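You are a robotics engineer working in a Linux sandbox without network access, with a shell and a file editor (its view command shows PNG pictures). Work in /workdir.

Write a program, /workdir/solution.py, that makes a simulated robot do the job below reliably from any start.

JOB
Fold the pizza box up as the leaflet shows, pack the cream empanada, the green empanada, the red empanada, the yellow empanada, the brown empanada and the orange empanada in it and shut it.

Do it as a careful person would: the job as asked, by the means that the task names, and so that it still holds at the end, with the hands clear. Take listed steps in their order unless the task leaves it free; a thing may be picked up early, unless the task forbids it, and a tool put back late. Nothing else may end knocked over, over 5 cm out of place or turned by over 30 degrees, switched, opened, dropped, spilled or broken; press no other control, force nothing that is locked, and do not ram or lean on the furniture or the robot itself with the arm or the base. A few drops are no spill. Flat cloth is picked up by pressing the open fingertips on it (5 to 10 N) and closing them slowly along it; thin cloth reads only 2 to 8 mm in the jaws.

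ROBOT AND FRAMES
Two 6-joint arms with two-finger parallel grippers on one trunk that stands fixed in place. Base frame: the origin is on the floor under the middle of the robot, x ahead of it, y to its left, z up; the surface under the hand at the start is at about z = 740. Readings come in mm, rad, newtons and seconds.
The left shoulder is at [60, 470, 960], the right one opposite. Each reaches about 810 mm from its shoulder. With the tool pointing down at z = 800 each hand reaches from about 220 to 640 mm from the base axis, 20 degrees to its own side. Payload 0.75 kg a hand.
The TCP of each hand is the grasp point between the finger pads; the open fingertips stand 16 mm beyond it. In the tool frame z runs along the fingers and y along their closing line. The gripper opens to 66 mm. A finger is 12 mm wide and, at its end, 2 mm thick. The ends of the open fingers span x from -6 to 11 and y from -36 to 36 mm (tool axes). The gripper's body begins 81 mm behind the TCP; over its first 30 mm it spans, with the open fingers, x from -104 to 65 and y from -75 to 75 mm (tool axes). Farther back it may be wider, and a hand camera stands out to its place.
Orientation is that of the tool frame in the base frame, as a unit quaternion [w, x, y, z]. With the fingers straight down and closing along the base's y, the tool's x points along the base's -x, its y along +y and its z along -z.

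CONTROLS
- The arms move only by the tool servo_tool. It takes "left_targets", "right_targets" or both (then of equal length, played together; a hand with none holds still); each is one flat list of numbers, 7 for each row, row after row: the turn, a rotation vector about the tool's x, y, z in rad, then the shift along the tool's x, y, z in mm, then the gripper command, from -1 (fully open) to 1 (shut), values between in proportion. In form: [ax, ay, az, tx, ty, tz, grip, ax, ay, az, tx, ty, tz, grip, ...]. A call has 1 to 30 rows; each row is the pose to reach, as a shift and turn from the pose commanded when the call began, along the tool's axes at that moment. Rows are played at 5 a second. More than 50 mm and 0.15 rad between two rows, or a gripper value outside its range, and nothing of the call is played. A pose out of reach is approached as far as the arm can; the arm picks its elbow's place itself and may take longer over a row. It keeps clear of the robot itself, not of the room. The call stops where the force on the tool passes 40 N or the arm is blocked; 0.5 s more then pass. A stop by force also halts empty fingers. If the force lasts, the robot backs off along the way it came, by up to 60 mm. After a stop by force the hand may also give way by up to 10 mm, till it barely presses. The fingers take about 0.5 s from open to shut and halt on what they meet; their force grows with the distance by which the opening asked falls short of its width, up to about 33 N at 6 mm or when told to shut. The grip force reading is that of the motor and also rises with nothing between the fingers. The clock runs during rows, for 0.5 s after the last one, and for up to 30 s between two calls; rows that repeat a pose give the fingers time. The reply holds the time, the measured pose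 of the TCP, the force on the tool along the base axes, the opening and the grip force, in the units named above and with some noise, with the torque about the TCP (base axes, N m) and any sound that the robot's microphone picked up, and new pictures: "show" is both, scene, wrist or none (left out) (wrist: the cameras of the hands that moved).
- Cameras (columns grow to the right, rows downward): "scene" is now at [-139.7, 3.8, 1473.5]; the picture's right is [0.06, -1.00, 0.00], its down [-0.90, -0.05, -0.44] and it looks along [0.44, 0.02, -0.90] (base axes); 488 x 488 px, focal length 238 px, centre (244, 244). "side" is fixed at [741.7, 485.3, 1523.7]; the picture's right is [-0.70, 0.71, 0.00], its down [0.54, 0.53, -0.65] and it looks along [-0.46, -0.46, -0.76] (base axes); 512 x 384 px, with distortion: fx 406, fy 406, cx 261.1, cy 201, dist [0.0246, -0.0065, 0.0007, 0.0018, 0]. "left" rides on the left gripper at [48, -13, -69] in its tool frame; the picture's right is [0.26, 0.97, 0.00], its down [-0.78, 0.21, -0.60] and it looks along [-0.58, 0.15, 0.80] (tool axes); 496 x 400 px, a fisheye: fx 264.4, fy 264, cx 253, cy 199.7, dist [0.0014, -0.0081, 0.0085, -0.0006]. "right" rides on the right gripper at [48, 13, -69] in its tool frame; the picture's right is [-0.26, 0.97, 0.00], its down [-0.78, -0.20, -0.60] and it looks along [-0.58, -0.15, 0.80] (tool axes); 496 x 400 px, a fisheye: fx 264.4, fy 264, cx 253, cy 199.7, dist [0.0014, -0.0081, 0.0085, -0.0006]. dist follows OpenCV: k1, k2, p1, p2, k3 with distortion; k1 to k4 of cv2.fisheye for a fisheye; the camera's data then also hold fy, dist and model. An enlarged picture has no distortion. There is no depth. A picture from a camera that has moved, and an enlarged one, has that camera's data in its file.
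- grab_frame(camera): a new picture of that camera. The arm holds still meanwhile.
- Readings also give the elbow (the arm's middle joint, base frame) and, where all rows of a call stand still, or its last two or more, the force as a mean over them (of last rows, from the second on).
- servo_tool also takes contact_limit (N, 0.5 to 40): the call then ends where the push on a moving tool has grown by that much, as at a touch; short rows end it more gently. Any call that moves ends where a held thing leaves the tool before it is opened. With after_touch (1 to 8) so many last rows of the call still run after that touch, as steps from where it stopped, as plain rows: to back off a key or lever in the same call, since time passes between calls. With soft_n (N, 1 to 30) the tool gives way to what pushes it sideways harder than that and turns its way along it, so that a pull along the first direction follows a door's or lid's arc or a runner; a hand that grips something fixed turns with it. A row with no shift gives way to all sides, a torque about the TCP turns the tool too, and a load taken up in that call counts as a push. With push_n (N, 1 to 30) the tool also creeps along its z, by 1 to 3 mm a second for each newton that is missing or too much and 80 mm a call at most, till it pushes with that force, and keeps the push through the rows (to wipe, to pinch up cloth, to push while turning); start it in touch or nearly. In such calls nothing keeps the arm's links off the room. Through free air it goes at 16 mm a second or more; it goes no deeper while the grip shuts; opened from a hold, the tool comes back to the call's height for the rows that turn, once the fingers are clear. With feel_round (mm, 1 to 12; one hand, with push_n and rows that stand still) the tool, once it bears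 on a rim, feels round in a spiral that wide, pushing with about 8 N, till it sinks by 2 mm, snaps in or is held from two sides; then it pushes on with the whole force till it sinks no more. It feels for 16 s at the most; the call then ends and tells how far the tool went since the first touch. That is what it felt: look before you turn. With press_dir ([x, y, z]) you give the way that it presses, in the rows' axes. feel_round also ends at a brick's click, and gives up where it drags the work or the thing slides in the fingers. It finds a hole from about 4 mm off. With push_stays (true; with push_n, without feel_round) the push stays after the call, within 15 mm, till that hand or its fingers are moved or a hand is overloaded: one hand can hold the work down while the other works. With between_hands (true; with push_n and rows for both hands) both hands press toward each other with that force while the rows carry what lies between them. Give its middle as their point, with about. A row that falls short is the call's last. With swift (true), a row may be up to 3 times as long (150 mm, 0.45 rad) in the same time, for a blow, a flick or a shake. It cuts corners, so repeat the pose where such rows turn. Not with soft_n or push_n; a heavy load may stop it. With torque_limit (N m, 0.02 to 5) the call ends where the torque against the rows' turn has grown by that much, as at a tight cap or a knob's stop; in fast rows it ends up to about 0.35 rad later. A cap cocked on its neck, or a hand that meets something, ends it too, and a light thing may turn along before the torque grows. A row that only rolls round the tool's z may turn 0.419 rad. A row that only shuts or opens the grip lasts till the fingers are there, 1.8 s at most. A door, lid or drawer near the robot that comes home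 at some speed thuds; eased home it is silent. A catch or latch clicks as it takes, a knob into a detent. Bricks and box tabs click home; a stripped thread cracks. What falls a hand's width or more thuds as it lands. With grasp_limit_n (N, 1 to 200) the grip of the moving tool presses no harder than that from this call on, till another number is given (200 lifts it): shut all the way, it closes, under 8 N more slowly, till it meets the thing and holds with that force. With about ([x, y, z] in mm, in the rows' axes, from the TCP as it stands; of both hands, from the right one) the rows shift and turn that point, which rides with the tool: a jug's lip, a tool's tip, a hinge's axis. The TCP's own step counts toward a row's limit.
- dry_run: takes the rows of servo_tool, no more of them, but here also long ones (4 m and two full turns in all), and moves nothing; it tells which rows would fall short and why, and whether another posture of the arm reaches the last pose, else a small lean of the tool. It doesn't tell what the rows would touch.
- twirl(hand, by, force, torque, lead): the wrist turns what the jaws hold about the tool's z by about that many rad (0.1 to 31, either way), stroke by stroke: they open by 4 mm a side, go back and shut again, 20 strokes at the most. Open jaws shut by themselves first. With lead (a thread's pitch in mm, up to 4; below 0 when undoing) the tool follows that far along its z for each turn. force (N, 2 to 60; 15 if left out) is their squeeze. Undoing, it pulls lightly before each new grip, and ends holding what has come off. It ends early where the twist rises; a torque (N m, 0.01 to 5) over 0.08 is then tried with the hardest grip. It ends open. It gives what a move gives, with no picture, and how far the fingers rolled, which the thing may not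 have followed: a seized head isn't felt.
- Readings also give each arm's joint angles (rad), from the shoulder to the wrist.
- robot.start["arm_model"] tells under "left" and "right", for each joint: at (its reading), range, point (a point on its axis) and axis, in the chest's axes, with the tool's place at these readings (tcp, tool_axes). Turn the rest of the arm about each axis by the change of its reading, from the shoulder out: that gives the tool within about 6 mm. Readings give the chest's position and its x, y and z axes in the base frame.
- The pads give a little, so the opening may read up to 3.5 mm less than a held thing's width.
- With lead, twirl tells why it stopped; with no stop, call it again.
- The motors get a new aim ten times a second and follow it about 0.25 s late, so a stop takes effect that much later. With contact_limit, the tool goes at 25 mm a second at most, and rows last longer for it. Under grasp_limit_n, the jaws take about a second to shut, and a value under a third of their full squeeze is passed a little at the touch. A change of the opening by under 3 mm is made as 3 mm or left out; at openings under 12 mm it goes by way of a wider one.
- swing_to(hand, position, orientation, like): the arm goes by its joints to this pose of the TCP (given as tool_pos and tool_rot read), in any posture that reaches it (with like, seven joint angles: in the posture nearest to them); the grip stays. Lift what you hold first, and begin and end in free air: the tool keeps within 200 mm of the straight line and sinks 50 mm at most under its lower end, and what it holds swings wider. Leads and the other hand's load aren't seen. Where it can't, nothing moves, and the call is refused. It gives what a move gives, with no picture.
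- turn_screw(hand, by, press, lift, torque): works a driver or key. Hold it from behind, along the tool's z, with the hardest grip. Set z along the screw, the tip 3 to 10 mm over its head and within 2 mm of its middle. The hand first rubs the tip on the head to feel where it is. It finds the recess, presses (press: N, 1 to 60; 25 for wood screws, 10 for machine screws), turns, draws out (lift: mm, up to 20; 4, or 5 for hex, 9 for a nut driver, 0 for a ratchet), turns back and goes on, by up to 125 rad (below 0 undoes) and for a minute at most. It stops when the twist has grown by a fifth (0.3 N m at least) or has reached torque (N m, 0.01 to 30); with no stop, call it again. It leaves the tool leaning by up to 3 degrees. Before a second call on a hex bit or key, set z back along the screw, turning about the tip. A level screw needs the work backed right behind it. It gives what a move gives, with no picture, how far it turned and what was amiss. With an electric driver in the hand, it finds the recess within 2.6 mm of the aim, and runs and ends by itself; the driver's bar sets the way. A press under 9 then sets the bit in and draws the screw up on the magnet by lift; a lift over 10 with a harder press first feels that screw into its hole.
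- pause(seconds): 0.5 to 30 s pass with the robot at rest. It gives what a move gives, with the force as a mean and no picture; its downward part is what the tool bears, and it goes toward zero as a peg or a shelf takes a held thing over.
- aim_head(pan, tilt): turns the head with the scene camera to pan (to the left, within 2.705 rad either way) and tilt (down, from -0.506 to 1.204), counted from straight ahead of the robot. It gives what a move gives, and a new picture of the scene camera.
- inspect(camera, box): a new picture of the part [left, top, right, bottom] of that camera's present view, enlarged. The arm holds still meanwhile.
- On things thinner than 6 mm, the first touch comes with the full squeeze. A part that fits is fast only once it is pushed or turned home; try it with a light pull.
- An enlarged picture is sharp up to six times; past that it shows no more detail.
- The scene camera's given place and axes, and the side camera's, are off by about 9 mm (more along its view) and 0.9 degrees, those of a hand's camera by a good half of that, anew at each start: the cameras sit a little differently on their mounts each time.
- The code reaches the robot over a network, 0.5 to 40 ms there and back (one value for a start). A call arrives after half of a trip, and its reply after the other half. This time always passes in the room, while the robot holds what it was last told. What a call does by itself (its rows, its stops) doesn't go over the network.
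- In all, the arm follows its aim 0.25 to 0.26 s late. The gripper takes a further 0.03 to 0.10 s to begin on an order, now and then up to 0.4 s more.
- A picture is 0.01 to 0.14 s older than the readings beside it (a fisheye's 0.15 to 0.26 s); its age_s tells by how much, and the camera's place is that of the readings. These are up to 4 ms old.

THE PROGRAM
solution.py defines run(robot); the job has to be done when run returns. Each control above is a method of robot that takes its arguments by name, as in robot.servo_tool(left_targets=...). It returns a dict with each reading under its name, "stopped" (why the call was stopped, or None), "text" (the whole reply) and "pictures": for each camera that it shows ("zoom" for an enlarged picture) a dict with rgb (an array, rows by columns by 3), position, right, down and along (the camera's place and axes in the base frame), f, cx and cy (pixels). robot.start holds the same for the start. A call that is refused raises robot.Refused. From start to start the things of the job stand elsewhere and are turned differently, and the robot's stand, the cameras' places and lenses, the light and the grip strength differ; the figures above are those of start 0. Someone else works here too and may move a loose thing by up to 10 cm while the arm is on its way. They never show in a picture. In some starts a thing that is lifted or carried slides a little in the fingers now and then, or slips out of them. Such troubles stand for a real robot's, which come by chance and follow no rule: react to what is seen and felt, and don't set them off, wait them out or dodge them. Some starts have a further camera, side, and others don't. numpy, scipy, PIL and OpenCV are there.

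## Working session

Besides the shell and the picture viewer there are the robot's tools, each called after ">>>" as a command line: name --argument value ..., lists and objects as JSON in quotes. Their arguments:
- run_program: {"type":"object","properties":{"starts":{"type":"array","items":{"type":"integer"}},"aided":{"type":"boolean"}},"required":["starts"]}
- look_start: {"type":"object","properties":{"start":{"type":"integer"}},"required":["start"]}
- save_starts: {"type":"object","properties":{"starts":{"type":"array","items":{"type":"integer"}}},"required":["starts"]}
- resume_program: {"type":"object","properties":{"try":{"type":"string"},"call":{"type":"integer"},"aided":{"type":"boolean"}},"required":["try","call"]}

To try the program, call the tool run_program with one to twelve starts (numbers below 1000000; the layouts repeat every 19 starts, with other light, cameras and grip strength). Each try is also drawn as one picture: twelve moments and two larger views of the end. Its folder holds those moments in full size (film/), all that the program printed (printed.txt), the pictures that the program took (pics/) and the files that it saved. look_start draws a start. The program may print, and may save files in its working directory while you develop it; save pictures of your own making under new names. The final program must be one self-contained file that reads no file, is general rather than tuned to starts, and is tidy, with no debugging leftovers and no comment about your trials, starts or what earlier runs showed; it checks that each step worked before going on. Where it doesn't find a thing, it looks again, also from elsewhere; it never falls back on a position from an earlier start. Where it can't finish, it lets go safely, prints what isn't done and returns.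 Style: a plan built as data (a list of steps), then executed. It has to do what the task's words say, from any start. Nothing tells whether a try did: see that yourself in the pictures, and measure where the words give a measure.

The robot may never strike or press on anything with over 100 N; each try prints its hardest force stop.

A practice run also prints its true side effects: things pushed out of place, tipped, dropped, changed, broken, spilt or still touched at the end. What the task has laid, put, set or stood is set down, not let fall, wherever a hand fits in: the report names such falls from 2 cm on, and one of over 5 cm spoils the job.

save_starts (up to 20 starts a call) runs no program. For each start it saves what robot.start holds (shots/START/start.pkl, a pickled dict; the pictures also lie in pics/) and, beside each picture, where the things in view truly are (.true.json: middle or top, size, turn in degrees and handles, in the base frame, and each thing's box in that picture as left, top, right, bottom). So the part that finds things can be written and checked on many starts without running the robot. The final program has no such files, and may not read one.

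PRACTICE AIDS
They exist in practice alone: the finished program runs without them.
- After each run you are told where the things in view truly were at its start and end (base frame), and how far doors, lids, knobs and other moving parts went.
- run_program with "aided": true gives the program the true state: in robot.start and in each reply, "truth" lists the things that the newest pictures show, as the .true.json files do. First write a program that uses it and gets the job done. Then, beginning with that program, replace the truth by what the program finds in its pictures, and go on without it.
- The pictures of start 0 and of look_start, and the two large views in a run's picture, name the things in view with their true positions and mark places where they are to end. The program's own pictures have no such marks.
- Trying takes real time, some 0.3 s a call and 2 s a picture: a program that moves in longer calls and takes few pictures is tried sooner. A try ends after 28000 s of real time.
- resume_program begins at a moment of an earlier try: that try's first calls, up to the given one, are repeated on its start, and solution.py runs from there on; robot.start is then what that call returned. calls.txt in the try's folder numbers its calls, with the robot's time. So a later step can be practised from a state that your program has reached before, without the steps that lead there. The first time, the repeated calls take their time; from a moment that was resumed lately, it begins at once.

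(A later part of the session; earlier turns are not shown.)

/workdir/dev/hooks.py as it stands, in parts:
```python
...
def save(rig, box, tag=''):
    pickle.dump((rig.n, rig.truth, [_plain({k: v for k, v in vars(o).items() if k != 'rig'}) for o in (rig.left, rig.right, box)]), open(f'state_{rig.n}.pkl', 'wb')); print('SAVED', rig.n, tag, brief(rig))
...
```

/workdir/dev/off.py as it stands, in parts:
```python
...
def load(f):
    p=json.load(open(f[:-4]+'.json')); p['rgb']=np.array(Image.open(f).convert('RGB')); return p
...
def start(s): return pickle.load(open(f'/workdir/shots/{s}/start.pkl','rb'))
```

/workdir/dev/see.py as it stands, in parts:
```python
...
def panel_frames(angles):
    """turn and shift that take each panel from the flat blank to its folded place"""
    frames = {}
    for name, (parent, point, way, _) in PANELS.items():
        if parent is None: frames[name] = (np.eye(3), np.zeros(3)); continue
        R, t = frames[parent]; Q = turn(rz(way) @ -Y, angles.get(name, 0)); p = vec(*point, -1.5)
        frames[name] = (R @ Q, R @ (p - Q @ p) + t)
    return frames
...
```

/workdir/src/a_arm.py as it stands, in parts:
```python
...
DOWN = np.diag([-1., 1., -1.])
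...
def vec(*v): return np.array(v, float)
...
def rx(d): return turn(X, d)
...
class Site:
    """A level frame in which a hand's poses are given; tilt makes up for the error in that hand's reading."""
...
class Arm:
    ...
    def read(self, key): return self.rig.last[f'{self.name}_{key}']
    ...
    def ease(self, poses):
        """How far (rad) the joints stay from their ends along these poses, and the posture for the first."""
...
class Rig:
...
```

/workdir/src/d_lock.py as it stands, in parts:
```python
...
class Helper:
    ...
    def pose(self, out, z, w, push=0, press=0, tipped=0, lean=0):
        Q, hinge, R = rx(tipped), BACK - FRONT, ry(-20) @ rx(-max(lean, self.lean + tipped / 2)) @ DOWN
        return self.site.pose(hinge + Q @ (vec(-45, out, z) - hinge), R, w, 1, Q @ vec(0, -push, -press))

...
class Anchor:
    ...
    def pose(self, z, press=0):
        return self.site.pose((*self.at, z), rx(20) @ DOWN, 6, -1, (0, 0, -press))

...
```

>>> resume_program --try "101_start4" --call 1714 --aided true

```text
start 4: the program ran to its end; ended at 2245 s after 47 calls; force stops 0; side effects: pz box flap is still touched; picture: runs/102_start4/film.png
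truly, at the start (base frame, mm): pizza box middle [359.0, -200.0, 741.0], turned 179.0 degrees; empanada middle [427.0, 194.0, 754.0], turned -91.0 degrees; pizza box inside top [359.0, -201.0, 743.0], turned 179.0 degrees; empanada middle [436.0, 292.0, 754.0], turned -101.0 degrees; empanada middle [505.0, 187.0, 754.0], turned -98.0 degrees; empanada middle [514.0, 285.0, 754.0], turned -88.0 degrees; empanada middle [582.0, 179.0, 754.0], turned -90.0 degrees; empanada middle [592.0, 278.0, 754.0], turned -99.0 degrees; baking sheet middle [508.0, 236.0, 744.0], turned -95.0 degrees; pizza box front wall middle [360.0, -69.0, 741.0], turned to -0.0 degrees (shut 90.0, open 0.0); pizza box wall top middle [360.0, -42.0, 741.0], turned to 0.0 degrees (shut 90.0, open 0.0); pizza box inner wall middle [360.0, -15.0, 741.0], turned to 0.0 degrees (shut 90.0, open 0.0); pizza box right front ear middle [234.0, -66.0, 741.0], turned to -0.0 degrees (shut 90.0, open 0.0); pizza box left front ear middle [485.0, -69.0, 741.0], turned to -0.0 degrees (shut 90.0, open 0.0); pizza box right side middle [233.0, -199.0, 741.0], turned to 0.0 degrees (shut 90.0, open 0.0); pizza box left side middle [484.0, -201.0, 741.0], turned to 0.0 degrees (shut 90.0, open 0.0)
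truly, at the end (base frame, mm): pizza box middle [359.0, -271.0, 767.0], turned -178.0 degrees; empanada middle [427.0, 194.0, 754.0], turned -91.0 degrees; pizza box inside top [359.0, -272.0, 769.0], turned -178.0 degrees; empanada middle [436.0, 292.0, 754.0], turned -101.0 degrees; empanada middle [505.0, 187.0, 754.0], turned -98.0 degrees; empanada middle [514.0, 285.0, 754.0], turned -88.0 degrees; empanada middle [582.0, 179.0, 754.0], turned -90.0 degrees; empanada middle [592.0, 278.0, 754.0], turned -99.0 degrees; pizza box lid flap middle [354.0, -378.0, 1046.0], turned to -44.2 degrees (shut 90.0, open 0.0); pizza box wall top middle [354.0, -160.0, 792.0], turned to 88.4 degrees (shut 90.0, open 0.0); pizza box front wall middle [355.0, -161.0, 768.0], turned to 89.4 degrees (shut 90.0, open 0.0); pizza box right front ear middle [283.0, -167.0, 767.0], turned to 89.6 degrees (shut 90.0, open 0.0); pizza box inner wall middle [355.0, -168.0, 770.0], turned to 90.8 degrees (shut 90.0, open 0.0); pizza box lid middle [358.0, -384.0, 930.0], turned to 42.5 degrees (shut 90.0, open 0.0); pizza box right lid wing middle [262.0, -368.0, 927.0], turned to 94.1 degrees (shut 90.0, open 0.0); pizza box left lid wing middle [452.0, -362.0, 933.0], turned to 96.5 degrees (shut 90.0, open 0.0)
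truly, parts that move: pizza box front wall turns from 90 (shut) to 0 (open) degrees: -0 at the start, -0 to 90.5 on the way, 89.4 at the end; pizza box wall top turns from 90 (shut) to 0 (open) degrees: 0 at the start, 0 to 89 on the way, 88.4 at the end; pizza box inner wall turns from 90 (shut) to 0 (open) degrees: 0 at the start, 0 to 90.8 on the way, 90.8 at the end; pizza box right front ear turns from 90 (shut) to 0 (open) degrees: -0 at the start, -0 to 89.6 on the way, 89.6 at the end; pizza box left front ear turns from 90 (shut) to 0 (open) degrees: -0 at the start, -0 to -0 on the way, -0 at the end; pizza box right side turns from 90 (shut) to 0 (open) degrees: 0 at the start, 0 to 89.4 on the way, 89.4 at the end; pizza box left side turns from 90 (shut) to 0 (open) degrees: 0 at the start, 0 to 89.2 on the way, 89.2 at the end; pizza box lid flap turns from 90 (shut) to 0 (open) degrees: 53.4 at the start, -131.7 to 53.4 on the way, -44.2 at the end
    1724 under | 89 88 91 90' 90 89' 89' 6' -2 [336, -218, 744] 0  1 | [ -20. -339.    4.] w66 g0 F[ 0. -1.  2.]
    1728 slid | 6' 82 -120 94 [358, -329, 741] -2 0 | [ -2. -25.  87.] w2 g24 F[-3. -1.  2.] | [-10.   4.  36.] w0 g19 F[-2.  4.  2.]
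    1731 held | 6' 86 -119 94 [359, -328, 741] -2 0 | [  1. -21.  75.] w2 g24 F[-3. -2.  1.] | [-10.  52.  69.] w0 g19 F[ 1. -2. -4.]
SAVED 1731 held [359, -328, 741] -2 fs=89' ns=89' fw=96 nw=94 flap=-119 front=89 top=88 inner=91 back=6' lid=86 ffe=90' nfe=90 fbe=101' nbe=93'
    1733 push | 6' 86 -119 94 [359, -328, 741] -2 0 | [  1. -21.  75.] w2 g24 F[-2. -1.  2.] | [-9. 18. 87.] w0 g19 F[-2.  5.  1.]
    1735 push | 6' 86 -119 94 [359, -328, 741] -2 0 | [  1. -21.  75.] w2 g24 F[-2. -2.  2.] | [-10.   5.  83.] w0 g19 F[-2.  5.  2.]
    1737 push | 6' 86 -119 94 [359, -328, 741] -2 0 | [  1. -21.  75.] w2 g25 F[-2. -1.  1.] | [ -7. -10.  81.] w0 g19 F[-3.  4.  2.]
    1739 push | 6' 86 -119 94 [359, -328, 741] -2 0 | [  1. -21.  75.] w2 g24 F[-2. -1.  2.] | [ -9. -23.  80.] w0 g19 F[-3.  5.  2.]
    1742 down | 6' 88 -120 94 [359, -326, 741] -2 0 | [  1. -19.  69.] w2 g24 F[-1. -1.  1.] | [ -8. -22.  69.] w0 g19 F[ 1. -0.  1.]
    1745 down | 6' 89 -122 94 [360, -324, 742] -2 0 | [  2. -16.  65.] w2 g24 F[ 1. -1.  2.] | [-11. -20.  56.] w0 g18 F[ 0. -2.  2.]
    1747 press | 6' 91 -124 94 [360, -325, 741] -2 0 | [  2. -17.  56.] w2 g24 F[-1. -4. 12.] | [-11. -20.  56.] w0 g18 F[-0. -1.  2.]
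    1749 out | 6' 92 -125 94 [360, -325, 741] -2 0 | [  2. -17.  56.] w2 g24 F[-1. -3. 11.] | [-13.  28.  62.] w0 g19 F[ 2. -4. -3.]
    1751 home | 6' 91 -132 94 [360, -325, 746] -2 2 | [  2. -17.  55.] w2 g24 F[ -6. -10.  33.] | [-13.  28.  62.] w0 g20 F[ 1. -3. -4.]
    1753 off | 6' 89 -121 94 [359, -323, 741] -1 0 | [ -0. -16.  68.] w2 g24 F[-0. -0. -0.] | [-13.  28.  62.] w0 g19 F[ 1. -2. -2.]
[359, -271, 767] 2 fs=89' ns=89' fw=96 nw=94 flap=-44 front=89 top=88 inner=91 back=6' lid=42 ffe=90' nfe=90 fbe=101' nbe=93'
[359, -271, 767] 2 fs=89' ns=89' fw=96 nw=94 flap=-44 front=89 top=88 inner=91 back=6' lid=42 ffe=90' nfe=90 fbe=101' nbe=93'
[359, -271, 767] 2 fs=89' ns=89' fw=96 nw=94 flap=-44 front=89 top=88 inner=91 back=6' lid=42 ffe=90' nfe=90 fbe=101' nbe=93'
```

```bash
cd /workdir; ls runs/102_start4/film; sed -n '1720,1735p' runs/102_start4/calls.txt; python - <<'EOF'
import glob
from PIL import Image
fs=sorted(glob.glob('runs/102_start4/film/*.png'))[1:9]
M=Image.new('RGB',(4*330,2*330))
for i,f in enumerate(fs):
    im=Image.open(f); k=im.width/488; M.paste(im.crop([int(v*k) for v in (170,70,360,260)]).resize((330,330),Image.LANCZOS),(i%4*330,i//4*330))
M.save('tmp/m.png')
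EOF
```

```text
00_2095s.png
01_2147s.png
02_2159s.png
03_2164s.png
04_2167s.png
05_2170s.png
06_2172s.png
07_2175s.png
08_2179s.png
09_2182s.png
10_2214s.png
11_2245s.png
1720 2140.9 s pause
1721 2140.9 s grab_frame
1722 2143.2 s servo_tool
1723 2146.7 s servo_tool
1724 2146.7 s grab_frame
1725 2153.2 s servo_tool
1726 2155.3 s servo_tool
1727 2159.4 s servo_tool
1728 2159.4 s grab_frame
1729 2160.7 s servo_tool
1730 2161.8 s servo_tool
1731 2161.8 s grab_frame
1732 2163.9 s servo_tool
1733 2163.9 s grab_frame
1734 2165.4 s servo_tool
1735 2165.4 s grab_frame
```

View /workdir/tmp/m.png

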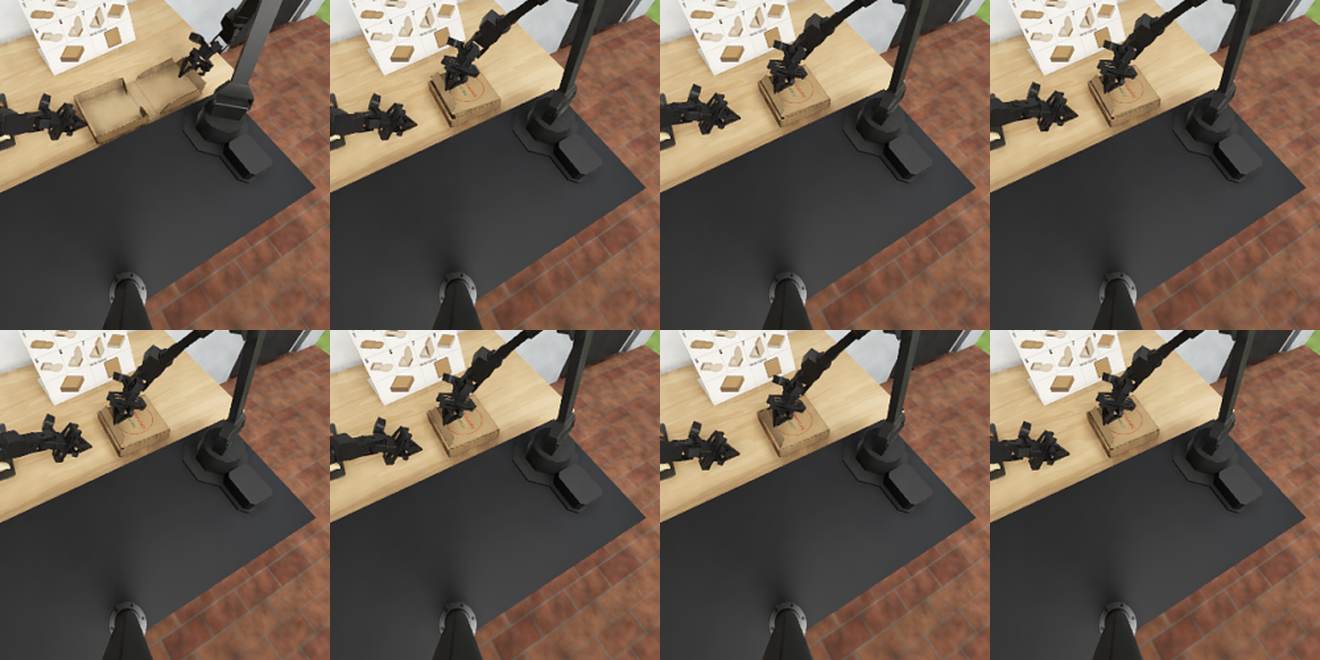

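```bash
cd /workdir; cat dev/off.py | head -30; cat > tmp/e.py <<'EOF'
exec(open('/workdir/dev/off.py').read())
class R0: start=pickle.load(open('/workdir/shots/0/start.pkl','rb'))
rig=Rig(R0); a=rig.right
print(a.limits)
for bx,by in ((390,-130),(390,-210),(340,-210),(390,-300)):
  s=Site(vec(bx,by,743))
  for end in ((90,0,30),(90,20,30),(90,35,30),(90,35,50)):
    def P(b,l,f):
        R,t=panel_frames({'back':b,'lid':l,'flap':f})['flap']; return s.pose(R@vec(0,-370,-1.5)+t,R@rx(90)@DOWN,3)
    way=[P(*(vec(0,0,55)+(vec(*end)-(0,0,55))*t)) for t in np.linspace(0,1,20)]
    print(bx,by,end,round(a.ease(way)[0],2),end=' | ')
  print()
EOF
python tmp/e.py
```

```text
import sys,json,glob,re,pickle,time
for f in ('a_arm','b_see'): exec(open(f'/workdir/src/{f}.py').read())
np.set_printoptions(precision=1, suppress=True, linewidth=170)
from PIL import Image
def q2r(q): return Rotation.from_quat([q[1], q[2], q[3], q[0]]).as_matrix()
def load(f):
    p=json.load(open(f[:-4]+'.json')); p['rgb']=np.array(Image.open(f).convert('RGB')); return p
def overlay(v,r,k=1,tag=''):
    im=cv2.resize(v.rgb,None,fx=k,fy=k,interpolation=cv2.INTER_CUBIC); mid,run,_=folded_pieces(panel_frames(r['angles']))
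    for i,q in zip(r['seen'],r['match']):
        a,b=(v.pixels(r['c']+np.array([mid[i]-run[i]*.25,mid[i]+run[i]*.25])@r['B'].T)+.5)*k-.5
        cv2.line(im,tuple((a*16).astype(int)),tuple((b*16).astype(int)),(0,90,255) if q>.2 else (255,0,0),1,cv2.LINE_AA,4)
    cv2.putText(im,tag,(5,18),0,.55,(255,0,255),1); return im
def montage(ims,cols,f='/workdir/tmp/m.png'):
    h=max(i.shape[0] for i in ims); w=max(i.shape[1] for i in ims); M=np.zeros(((len(ims)+cols-1)//cols*h,cols*w,3),np.uint8)
    for n,i in enumerate(ims): M[n//cols*h:n//cols*h+i.shape[0],n%cols*w:n%cols*w+i.shape[1]]=i
    Image.fromarray(M).save(f)
def things(s):
    seen={}
    for cam in ('scene','right','left','side'):
        try: T=json.load(open(f'/workdir/shots/{s}/pics/000_{cam}.true.json'))
        except: continue
        for t in (T if isinstance(T,list) else T['things']): seen[t['name']+(str(t['centre']) if t['name']=='empanada' else '')]=t
    return seen
def truebox(s):
    t=things(s)['pizza box']; return vec(*t['centre'][:2],743),rz(t['yaw']-180)
def start(s): return pickle.load(open(f'/workdir/shots/{s}/start.pkl','rb'))
[[-3.1  3.1]
 [-1.8  1.2]
 [ 0.   3.1]
 [-3.1  3.1]
 [-1.8  2.2]
 [-3.1  3.1]]
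390 -130 (90, 0, 30) 0.31 | 390 -130 (90, 20, 30) -9 | 390 -130 (90, 35, 30) -9 | 390 -130 (90, 35, 50) -9 | 
390 -210 (90, 0, 30) 0.45 | 390 -210 (90, 20, 30) 0.12 | 390 -210 (90, 35, 30) -0.16 | 390 -210 (90, 35, 50) -0.32 | 
340 -210 (90, 0, 30) 0.47 | 340 -210 (90, 20, 30) 0.15 | 340 -210 (90, 35, 30) -0.1 | 340 -210 (90, 35, 50) -0.3 | 
390 -300 (90, 0, 30) 0.47 | 390 -300 (90, 20, 30) 0.32 | 390 -300 (90, 35, 30) 0.12 | 390 -300 (90, 35, 50) -0.06 | 
```

```bash
cd /workdir; ls; wc -l src/* dev/*; cat src/a_arm.py
```

```text
__pycache__
dev
pics
runs
shots
solution.py
src
start0
tmp
   245 src/a_arm.py
   200 src/b_see.py
   336 src/c_box.py
   212 src/d_lock.py
   163 dev/core.py
    25 dev/e1.py
    16 dev/e10.py
    16 dev/e11.py
    23 dev/e12.py
    21 dev/e13.py
    22 dev/e2.py
    25 dev/e3.py
    31 dev/e4.py
    33 dev/e5.py
    23 dev/e6.py
    22 dev/e7.py
    27 dev/e8.py
     9 dev/e9.py
    49 dev/fit.py
    24 dev/fitlib.py
     6 dev/fits.py
    78 dev/hooks.py
    18 dev/kin.py
    96 dev/lib0.py
    19 dev/m.py
     2 dev/mk.sh
    27 dev/off.py
    14 dev/p1.py
    22 dev/p2.py
     8 dev/p3.py
    19 dev/p4.py
    25 dev/p5.py
    32 dev/p6.py
     6 dev/p7.py
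    95 dev/prim.py
   126 dev/see.py
    18 dev/t1.py
     4 dev/t10.py
     7 dev/t11.py
    17 dev/t12.py
    33 dev/t2.py
    26 dev/t3.py
    54 dev/t4.py
     8 dev/t5.py
    28 dev/t6.py
    14 dev/t7.py
    24 dev/t8.py
    20 dev/t9.py
  2368 total
import re

import cv2
import numpy as np
from scipy.ndimage import gaussian_filter1d, map_coordinates
from scipy.spatial.transform import Rotation

# ---------------------------------------------------------------- geometry (mm, degrees)

X, Y, Z = np.eye(3)
DOWN = np.diag([-1., 1., -1.])
TIP = np.array([5.4, 0, 16])
OPEN = 66
TABLE = 740
CARD = 3


class Stuck(Exception):
    """A step that could not be done."""


def vec(*v): return np.array(v, float)
def norm(v, axis=-1): return np.linalg.norm(v, axis=axis)
def unit(v): return np.asarray(v, float) / norm(v)
def sind(d): return np.sin(np.radians(d))
def cosd(d): return np.cos(np.radians(d))
def bearing(v): return np.degrees(np.arctan2(v[1], v[0]))
def wrap(d): return (d + 180) % 360 - 180
def expr(v): return Rotation.from_rotvec(np.asarray(v, float)).as_matrix()
def logr(R): return Rotation.from_matrix(R).as_rotvec()
def turn(axis, d): return expr(unit(axis) * np.radians(d))
def rx(d): return turn(X, d)
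def ry(d): return turn(Y, d)
def rz(d): return turn(Z, d)
def floats(v): return [float(x) for x in v]


class Pose:
    """Place and turn of the TCP, the opening, the opening to ask for, and the wrench the hand is to exert."""

    def __init__(self, p, R, w, load=np.zeros(6), jaw=None):
        self.p, self.R, self.w, self.load = np.array(p, float), R, w, load
        self.jaw = w if jaw is None else jaw

    def tip(self, finger=0):
        return self.p + self.R @ (TIP + Y * finger * self.w / 2)

    def moved(self, shift):
        return Pose(self.p + shift, self.R, self.w, self.load, self.jaw)

    def blend(self, other, t):
        def mix(a, b): return a + (b - a) * t
        return Pose(mix(self.p, other.p), self.R @ expr(logr(self.R.T @ other.R) * t), mix(self.w, other.w),
                    mix(self.load, other.load), mix(self.jaw, other.jaw))


class Site:
    """A level frame in which a hand's poses are given; tilt makes up for the error in that hand's reading."""

    def __init__(self, origin=np.zeros(3), axes=np.eye(3), tilt=np.eye(3)):
        self.origin, self.axes, self.tilt = origin, axes, tilt

    def sub(self, at, way=0):
        return Site(self.world(at), self.axes @ rz(way), self.tilt)

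    def world(self, at):
        return self.origin + self.axes @ np.asarray(at, float)

    def local(self, point):
        return (point - self.origin) @ self.axes

    def pose(self, at, R, w, finger=0, force=(0, 0, 0), moment=(0, 0, 0), jaw=None):
        """The pose that has one fingertip (or, for finger 0, the middle between the tips) at a place."""
        R = self.tilt @ self.axes @ R
        lever, force = R @ (TIP + Y * finger * w / 2), self.axes @ force
        load = np.r_[force, np.cross(lever / 1000, force) + self.axes @ moment]
        return Pose(self.world(at) - lever, R, w, load, jaw)


ROOM = Site()

# ---------------------------------------------------------------- arms

JOINTS = [0, 1, 3, 4, 5, 6]
SPRING = vec(68, 330, 190, 70, 80, 25)              # N m per rad
STICK = vec(3.7, 11.3, 9.5, 5, 3, 8) / 1000         # rad that a joint lags by its friction
SAG = vec(0, 36, 20, 50, 45, 0) / 1000              # rad per metre of lever under the hand's weight


class Arm:
    """One arm. Its orders lead the wanted poses by what the soft joints will give."""

    def __init__(self, rig, name):
        self.rig, self.name = rig, name
        model, chest = rig.arm_model[name], np.array(rig.last['chest position'])
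        self.axes = [unit(model['axis'][j]) for j in JOINTS]
        self.points = [chest + model['point'][j] for j in JOINTS]
        self.rest, self.limits = np.array(model['at'])[JOINTS], np.array(model['range'])[JOINTS]
        self.tcp, self.frame = chest + model['tcp'], Rotation.from_matrix(np.array(model['tool_axes']).T).as_matrix()
        self.lag, self.lead, self.stick = np.zeros(6), np.zeros(6), 1
        self.mount = np.zeros(3)
        self.goal = self.now()
        self.sync()

    def read(self, key): return self.rig.last[f'{self.name}_{key}']
    def joints(self): return np.array(self.read('joint angles'))[JOINTS]
    def force(self): return np.array(self.read('wrist_force'))
    def grip(self): return self.read('finger_force')

    def now(self):
        w, x, y, z = self.read('tool_rot')
        return Pose(self.read('tool_pos'), Rotation.from_quat([x, y, z, w]).as_matrix(), self.read('width'))

    def view(self):
        self.rig.call('pause', seconds=.6)
        picture = self.rig.call('grab_frame', camera=self.name)['pictures'][self.name]
        return View(picture, self.now().R @ self.mount)

    def sync(self):
        now = self.now()
        self.order = Pose(now.p + self.lead[:3] * 1000, expr(self.lead[3:]) @ now.R, now.w, jaw=self.goal.jaw)

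    def forward(self, q):
        R, t, joints = np.eye(3), np.zeros(3), []
        for axis, point, angle in zip(self.axes, self.points, q - self.rest):
            a, p = R @ axis, R @ point + t
            Q = expr(a * angle)
            R, t = Q @ R, Q @ (t - p) + p
            joints.append((a, p))
        tcp, (axes, points) = R @ self.tcp + t, np.moveaxis(joints, 1, 0)
        return tcp, R @ self.frame, np.c_[np.cross(axes, tcp - points) / 1000, axes].T

    def solve(self, pose, q):
        for _ in range(25):
            p, R, J = self.forward(q)
            error = np.r_[(pose.p - p) / 1000, logr(pose.R @ R.T)]
            if np.abs(error).max() < 5e-5:
                break
            step = J.T @ np.linalg.solve(J @ J.T + 1e-6 * np.eye(6), error)
            q = q + step * min(1, .4 / np.abs(step).max())
        return q, J, np.abs(error).max() < 1e-3

    def ease(self, poses):
        """How far (rad) the joints stay from their ends along these poses, and the posture for the first."""
        q = vec(np.radians(bearing(poses[0].p - self.points[0])), .3, 1.4, 0, 1.4, 0)
        q[5] = np.radians(bearing(self.forward(q)[1].T @ poses[0].R[:, 0]))
        path = []
        for pose in poses:
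            q, _, reached = self.solve(pose, q)
            if not reached:
                return -9, None
            path.append(q)
        path = np.array(path)
        path[:, 5] -= 2 * np.pi * np.round((path[:, 5].max() + path[:, 5].min()) / 4 / np.pi)
        return min((path - self.limits[:, 0]).min(), (self.limits[:, 1] - path).min(), np.abs(path[:, 4]).min()), path[0]

    def swing(self, pose, posture=None):
        posture = self.ease([pose])[1] if posture is None else posture
        like = {} if posture is None else {'like': floats(np.insert(posture, 2, 0))}
        x, y, z, w = Rotation.from_matrix(pose.R).as_quat()
        self.rig.call('swing_to', hand=self.name, position=floats(pose.p), orientation=floats((w, x, y, z)), **like)
        self.order = self.goal = Pose(pose.p, pose.R, self.goal.w, jaw=self.goal.jaw)
        self.lag, self.stick = np.zeros(6), 1

    def follow(self, poses):
        """The Jacobian and the joints' lag at each of these poses."""
        (q, J, _), lag = self.solve(self.goal, self.joints()), self.lag
        states = [(J, lag)]
        for pose in poses:
            after, J, _ = self.solve(pose, q)
            lag, q = np.clip(lag + (after - q) / .002, -1, 1), after
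            states.append((J, lag))
        return states

    def rub(self, *poses):
        """The force that the joints' friction adds to the reading: now, or after these poses."""
        J, lag = self.follow(poses)[-1]
        return -np.linalg.solve(J.T, SPRING * STICK * self.stick * lag)[:3]

    def go(self, *way, step=30., turn_step=5., rows=1, jaw_step=25., free=False, carrying=False, **options):
        """Moves through the poses; free says that the hand ends in free air. Returns why it stopped, if it did."""
        poses = []
        for a, b in zip((self.goal, *way), way):
            n = int(np.ceil(max(rows, norm(b.p - a.p) / step, np.degrees(norm(logr(a.R.T @ b.R))) / turn_step,
                                abs(b.jaw - a.jaw) / jaw_step, norm(b.load - a.load) / 10)))
            poses += [a.blend(b, (i + 1) / n) for i in range(n)]
        orders, last = [], self.order
        for pose, (J, self.lag) in zip(poses, self.follow(poses)[1:]):
            self.lead = J @ (STICK * self.stick * self.lag + SAG * J[2] + J.T @ pose.load / SPRING)
            order = Pose(pose.p + self.lead[:3] * 1000, expr(self.lead[3:]) @ pose.R, pose.w, jaw=pose.jaw)
            n = 1 + int(max(norm(order.p - last.p) / 48, norm(logr(last.R.T @ order.R)) / .145))
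            orders += [(last.blend(order, (i + 1) / n), pose) for i in range(n)]
            last = order
        while orders:
            part, base = orders[:30], self.order
            flat = [v for o, _ in part for v in (*logr(base.R.T @ o.R), *(o.p - base.p) @ base.R, np.clip(1 - o.jaw / 33, -1, 1))]
            reply = self.rig.call('servo_tool', **{self.name + '_targets': floats(flat)}, **options)
            row = re.search(r'stopped in row (\d+)', reply['text'])
            played = int(row[1]) if row else len(part)
            (self.order, self.goal), orders = part[played - 1], orders[played:]
            if 'commanded pose is now the measured' in reply['text'] or 'out of reach' in reply['text']:
                now = self.now()
                self.lead, self.goal = np.zeros(6), Pose(now.p, now.R, now.w, jaw=self.goal.jaw)
                self.sync()
            if reply['stopped'] and (carrying or 'held thing' not in reply['text']):
                return reply['stopped']
        if free:
            self.sync()
        return None

    def touch(self, pose, depth=30):
        """Lowers the hand from this pose till it no longer follows; returns the pose at the height where it rests."""
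        light = Pose(pose.p, pose.R, pose.w, jaw=pose.jaw)
        self.go(light)
        for down in range(5, depth + 6, 5):
            before = self.now().p[2]
            if self.go(light.moved(-Z * down), rows=2) or (before - self.now().p[2] < 2 and self.force()[2] > 5):
                return pose.moved(Z * (self.now().p[2] - pose.p[2]))
        raise Stuck('the fingers met nothing')

    def bear(self, pose, rounds=5):
        """Goes to a loaded pose and corrects the load till the reading shows its downward force."""
        wanted, scale = -pose.load[2], .85
        for _ in range(rounds):
            if self.go(Pose(pose.p, pose.R, pose.w, pose.load * scale, pose.jaw), rows=2, carrying=True):
                return False
            missing = min(wanted - self.force()[2], 37 - norm(self.force()))
            if missing < 2.5:
                return True
            scale += min(missing, 12) / wanted
        return False


class Rig:
    def __init__(self, robot):
        self.robot, self.last, self.arm_model = robot, robot.start, robot.start['arm_model']
        self.left, self.right, self.clicks = Arm(self, 'left'), Arm(self, 'right'), 0

    def call(self, tool, **arguments):
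        reply = getattr(self.robot, tool)(**arguments)
        if 'right_tool_pos' in reply:
            self.last = reply
        self.clicks += sum(line.count('click') for line in reply['text'].splitlines() if line.startswith('heard'))
        return reply
```

```bash
cd /workdir; cat src/b_see.py
```

```text
# ---------------------------------------------------------------- the blank: origin on its floor, y toward the front wall

# name: parent, a point of the crease, the way out from the crease, outline
PANELS = {
    'floor': (None, None, None, [(-101.4, -106.6), (101.4, -106.6), (101.4, 106.6), (-101.4, 106.6)]),
    'front': ('floor', (0, 106.6), 90, [(102, 106.6), (102, 154.7), (-102, 154.7), (-102, 106.6)]),
    'top': ('front', (0, 154.7), 90, [(99, 154.7), (99, 161.4), (-99, 161.4), (-99, 154.7)]),
    'inner': ('top', (0, 161.4), 90, [(99, 161.4), (96.5, 207.3), (-96.5, 207.3), (-99, 161.4)]),
    'back': ('floor', (0, -106.6), -90, [(102, -106.6), (102, -155), (-102, -155), (-102, -106.6)]),
    'lid': ('back', (0, -155), -90, [(97, -155), (97, -358), (-97, -358), (-97, -155)]),
    'flap': ('lid', (0, -358), -90, [(92.5, -358), (81, -398), (-81, -398), (-92.5, -358)]),
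}
for _side, _e in (('far', 1), ('near', -1)):
    for _name, _parent, _point, _way, _outline in (
            ('side', 'floor', (101.4, 0), 90 - 90 * _e, [(101.4, 103.1), (149, 103.1), (149, -103.1), (101.4, -103.1)]),
            ('front ear', _side + ' side', (0, 103.1), 90, [(105, 103.1), (105, 163), (138, 163), (148, 142), (148, 103.1)]),
            ('back ear', _side + ' side', (0, -103.1), -90, [(105, -103.1), (105, -158), (138, -158), (148, -139), (148, -103.1)]),
            ('wing', 'lid', (97, 0), 90 - 90 * _e, [(97, -161), (114, -171), (137, -204), (137, -337), (97, -351)])):
        PANELS[f'{_side} {_name}'] = (_parent, (_point[0] * _e, _point[1]), _way, [(x * _e, y) for x, y in _outline])


def panel_frames(angles):
    """The turn and shift that take each panel from the flat blank to its folded place."""
    frames = {'floor': (np.eye(3), np.zeros(3))}
    for name, (parent, point, way, _) in PANELS.items():
        if parent:
            (R, t), Q, p = frames[parent], turn(rz(way) @ -Y, angles.get(name, 0)), vec(*point, -CARD / 2)
            frames[name] = (R @ Q, R @ (p - Q @ p) + t)
    return frames


def blank_pieces():
    """The creases, cut edges and slots in short pieces: panel, kind, middle, run."""
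    lines = [('floor', (37.5 * e, y), (74.5 * e, y), 'edge') for e in (1, -1) for y in (97.3, 102.5)]
    for name, (parent, _, _, outline) in PANELS.items():
        if parent:
            lines.append((parent, outline[-1], outline[0], name))
            for a, b in zip(outline, outline[1:]):
                middle = (vec(*a) + b) / 2
                if not any(p == name and abs((middle - q) @ rz(way)[:2, 0]) < .1 for p, q, way, _ in PANELS.values()):
                    lines.append((name, a, b, 'edge'))
    pieces = []
    for panel, a, b, kind in lines:
        a, b = vec(*a, -CARD / 2 * (kind == 'edge')), vec(*b, -CARD / 2 * (kind == 'edge'))
        n = int(round(norm(b - a) / 20))
        pieces += [(panel, kind, a + (b - a) * (i + .5) / n, (b - a) / n) for i in range(n)]
    return (np.array(column) for column in zip(*pieces))


OWNERS, KINDS, MIDDLES, RUNS = blank_pieces()


def folded_pieces(frames):
    R, t = (np.array([frames[name][k] for name in OWNERS]) for k in (0, 1))
    return np.einsum('nij,nj->ni', R, MIDDLES) + t, np.einsum('nij,nj->ni', R, RUNS), R[:, :, 2]


def hidden(points, eye, frames):
    """Which of the pieces lie behind another panel."""
    result = np.zeros(len(points), bool)
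    for name, (R, t) in frames.items():
        a, e = ((p - t) @ R + Z * CARD / 2 for p in (points, eye))
        k = a[:, 2] / (a[:, 2] - e[2] + 1e-9)
        outline = np.array(PANELS[name][3])
        run, to = np.roll(outline, -1, 0) - outline, (a + (e - a) * k[:, None])[:, None, :2] - outline
        side = run[:, 0] * to[..., 1] - run[:, 1] * to[..., 0]
        result |= (k * norm(e - a) > 4) & (k < 1) & ((side > 0).all(1) | (side < 0).all(1)) & (OWNERS != name)
    return result


# ---------------------------------------------------------------- pictures

class View:
    def __init__(self, picture, shift=np.zeros(3)):
        self.camera, self.rgb = picture, np.ascontiguousarray(picture['rgb'])
        self.R = Rotation.from_matrix(np.array([picture[k] for k in ('right', 'down', 'along')]).T).as_matrix()
        self.p = np.array(picture['position'], float) + shift
        self.log = np.log(self.rgb.astype(np.float32) + 8)
        light = cv2.GaussianBlur(self.rgb.max(2), (0, 0), 1)
        dark = cv2.morphologyEx((light < .5 * np.percentile(light, 65)).astype(np.uint8), cv2.MORPH_OPEN, np.ones((7, 7)))
        self.clear = 1 - cv2.dilate(dark, np.ones((9, 9))).astype(np.float32)

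    def pixels(self, points):
        camera = self.camera
        x, y, z = np.moveaxis((points - self.p) @ self.R, -1, 0)
        if camera.get('model') == 'fisheye':
            r = np.hypot(x, y) + 1e-9
            t = np.arctan2(r, z)
            k = t * np.polyval([*camera['dist'][::-1], 1], t * t) / r
        else:
            k = 1 / np.maximum(z, 1)
        return np.stack([camera['cx'] + camera['f'] * x * k, camera['cy'] + camera.get('fy', camera['f']) * y * k], -1) - .5

    def sample(self, image, points):
        """What the image shows at these points of the room."""
        at = self.pixels(points).astype(np.float32)
        values = cv2.remap(image, at.reshape(-1, at.shape[-2], 2), None, cv2.INTER_LINEAR)
        return values.reshape(at.shape[:-1] + image.shape[2:])


def mount_error(view, pose):
    """How far the hand camera sits from its given place (tool axes), from the outline of the fingertips."""
    corners = np.array([(14.8, 9.5, -4), (10.5, .3, 15.6), (.3, 0, 16), (-3.5, 0, -4)]) + Y * pose.w / 2
    edges = np.array([np.linspace(a, b, 8)[1:-1] for a, b in zip(corners, corners[1:])])
    edges = pose.p + np.concatenate([edges, edges * (1, -1, 1)]) @ pose.R.T
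    at = view.pixels(edges)
    out = (at[:, -1] - at[:, 0])[:, ::-1] * (1, -1)
    within = np.repeat(view.pixels(pose.p + np.array([(6, e * (pose.w / 2 + 1), 6) for e in (1, -1)]) @ pose.R.T), 3, 0)
    out *= (np.sign(((at.mean(1) - within) * out).sum(1)) / norm(out))[:, None]
    best = np.zeros(3)
    for span, count, blur in ((20, 33, 2), (2.5, 21, .8)):
        grey = cv2.GaussianBlur(view.rgb.mean(2).astype(np.float32), (0, 0), blur)
        shifts = best + np.stack(np.meshgrid(*[np.linspace(-span, span, count)] * 3), -1).reshape(-1, 3)
        at = view.pixels(edges - (shifts @ pose.R.T)[:, None, None])
        inside, outside = (map_coordinates(grey, np.moveaxis(at + e * blur * out[:, None], -1, 0)[::-1], order=1) for e in (-1, 1))
        scores = np.sqrt(np.maximum(outside - inside, 0) / np.percentile(grey, 65)).mean(2)
        best, worst_edge = shifts[scores.mean(1).argmax()], scores[scores.mean(1).argmax()].min()
    return best, worst_edge


def evidence(view, c, B, angles, reach):
    """For each piece in sight: how much the picture looks like it at each sideways offset.

    Offsets go in half steps; a step is a millimetre close to the camera and grows with the distance."""
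    frames, eye = panel_frames(angles), (view.p - c) @ B
    middle, run, up = folded_pieces(frames)
    far, normal = norm(middle - eye), np.cross(middle - eye, run)
    facing = np.abs((up * (middle - eye)).sum(1)) / far
    seen = ~hidden(middle, eye, frames) & (view.sample(view.clear, (c + middle @ B.T)[None])[0] > .9)
    seen = np.flatnonzero(seen & (norm(normal) / far > 7) & (eye[2] / far > .35) & ((KINDS == 'edge') | (facing > .3)))
    size = np.maximum(1, far / view.camera['f'])
    normal, offsets = normal / norm(normal)[:, None], np.arange(-reach - 8, reach + 8.1, .5)
    scores = np.zeros((len(seen), len(offsets)))
    for row, i in zip(scores, seen):
        points = middle[i] + np.linspace(-.45, .45, 10)[:, None, None] * run[i] + offsets[:, None] * size[i] * normal[i]
        profile, clear = (view.sample(image, c + points @ B.T).mean(0) for image in (view.log, view.clear))
        grey, pixel = profile.mean(1), .8 * far[i] / view.camera['f']
        fine, wide = (2 * np.hypot(width, pixel) / size[i] for width in (.7, 2.2 * facing[i]))
        step = gaussian_filter1d(profile, fine, 0, 1) * fine * 2.5
        line, valley = (np.maximum(gaussian_filter1d(grey, s, 0, 2), 0) * s * s for s in (fine, wide))
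        edge = np.abs(step.mean(1)) + np.abs(step[:, 0] - step[:, 2]) + 2 * line
        response = edge if KINDS[i] == 'edge' else 3 * valley + .5 * edge * (angles.get(KINDS[i], 0) > 20)
        response = gaussian_filter1d(response, 1.2) * cv2.erode((clear > .95).astype(np.uint8), np.ones((5, 1)))[:, 0]
        row[:] = response ** 2 / (cv2.dilate(response, np.ones((17, 1)))[:, 0] ** 2 + .05 ** 2)
    return seen, middle[seen], (normal / size[:, None])[seen], scores[:, 16:-16]


def fit_blank(view, c, B, angles, pivot, spread, loose, reaches):
    """Moves and folds the model till it matches the picture.

    spread is the doubt in the pose (three shifts, three turns about the pivot), loose that in single creases."""
    angles, sigma = dict(angles), np.r_[spread[:3], np.radians(spread[3:]), list(loose.values())]
    total, cover, chance = np.zeros(len(sigma)), np.diag(sigma ** 2), np.random.default_rng(0)
    for reach in reaches:
        seen, middle, normal, scores = evidence(view, c, B, angles, reach)
        if len(seen) < 8:
            return None
        bent = [folded_pieces(panel_frames({**angles, name: angles.get(name, 0) + 1}))[0][seen] for name in loose]
        J = np.column_stack([normal @ B.T, np.cross(c + middle @ B.T - pivot, normal @ B.T),
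                             *[((b - middle) * normal).sum(1) for b in bent]])
        tries = chance.multivariate_normal(np.zeros(len(sigma)), cover, 400 if reach == reaches[0] else 40)
        tries[0], rows = 0, np.arange(len(seen))
        for blur in np.geomspace(min(reach / 5, 5), .6, 6):
            mass, slope = (gaussian_filter1d(scores, 2 * blur, 1, order, mode='constant') for order in (0, 1))
            for _ in range(4):
                at = np.round((tries @ J.T + reach) * 2).astype(int)
                inside, at = (at >= 0) & (at <= 4 * reach), np.clip(at, 0, 4 * reach)
                match = mass[rows, at] * inside
                weight = match / (match + .15) / (blur ** 2 + 1)
                target = at / 2 - reach + slope[rows, at] * 2 * blur ** 2 / (match + 1e-3)
                H = (weight[:, None] * J.T) @ J + np.diag(sigma ** -2.)
                tries = np.linalg.solve(H, ((weight * target) @ J - total / sigma ** 2)[..., None])[..., 0]
        best = (((match - scores.mean(1)) * inside).sum(1) - .25 * (((tries + total) / sigma) ** 2).sum(1)).argmax()
        change, cover = tries[best], np.linalg.inv(H[best])
        total, Q = total + change, expr(change[3:6])
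        c, B = pivot + Q @ (c - pivot) + change[:3], Q @ B
        for name, more in zip(loose, change[6:]):
            angles[name] = angles.get(name, 0) + more
    return {'c': c, 'B': B, 'angles': angles, 'doubt': np.sqrt(np.diag(cover)), 'seen': seen, 'match': match[best]}


def crease_angle(view, c, B, angles, name, low, high):
    """The angle between low and high at which a panel's cut edges match the picture best, and how well."""
    own = np.flatnonzero((KINDS == 'edge') & np.array([name in lineage(owner) for owner in OWNERS]))
    candidates, merit = np.arange(low, high + 1, 1.), []
    for centre in candidates[::5] + 2:
        seen, middle, normal, scores = evidence(view, c, B, {**angles, name: centre}, 6)
        rows = np.flatnonzero(np.isin(seen, own))
        for angle in centre + np.arange(-2, 3):
            shift = ((folded_pieces(panel_frames({**angles, name: angle}))[0][seen] - middle) * normal).sum(1)
            at = np.clip(np.round(shift * 2).astype(int) + 12, 0, 24)
            merit.append(gaussian_filter1d(scores, 1.5, 1)[rows, at[rows]].sum() / (len(rows) + 2))
    merit = gaussian_filter1d(np.array(merit)[:len(candidates)], 1)
    return candidates[merit.argmax()], merit.max()


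def lineage(name):
    return [name] + lineage(PANELS[name][0]) if name else []
```

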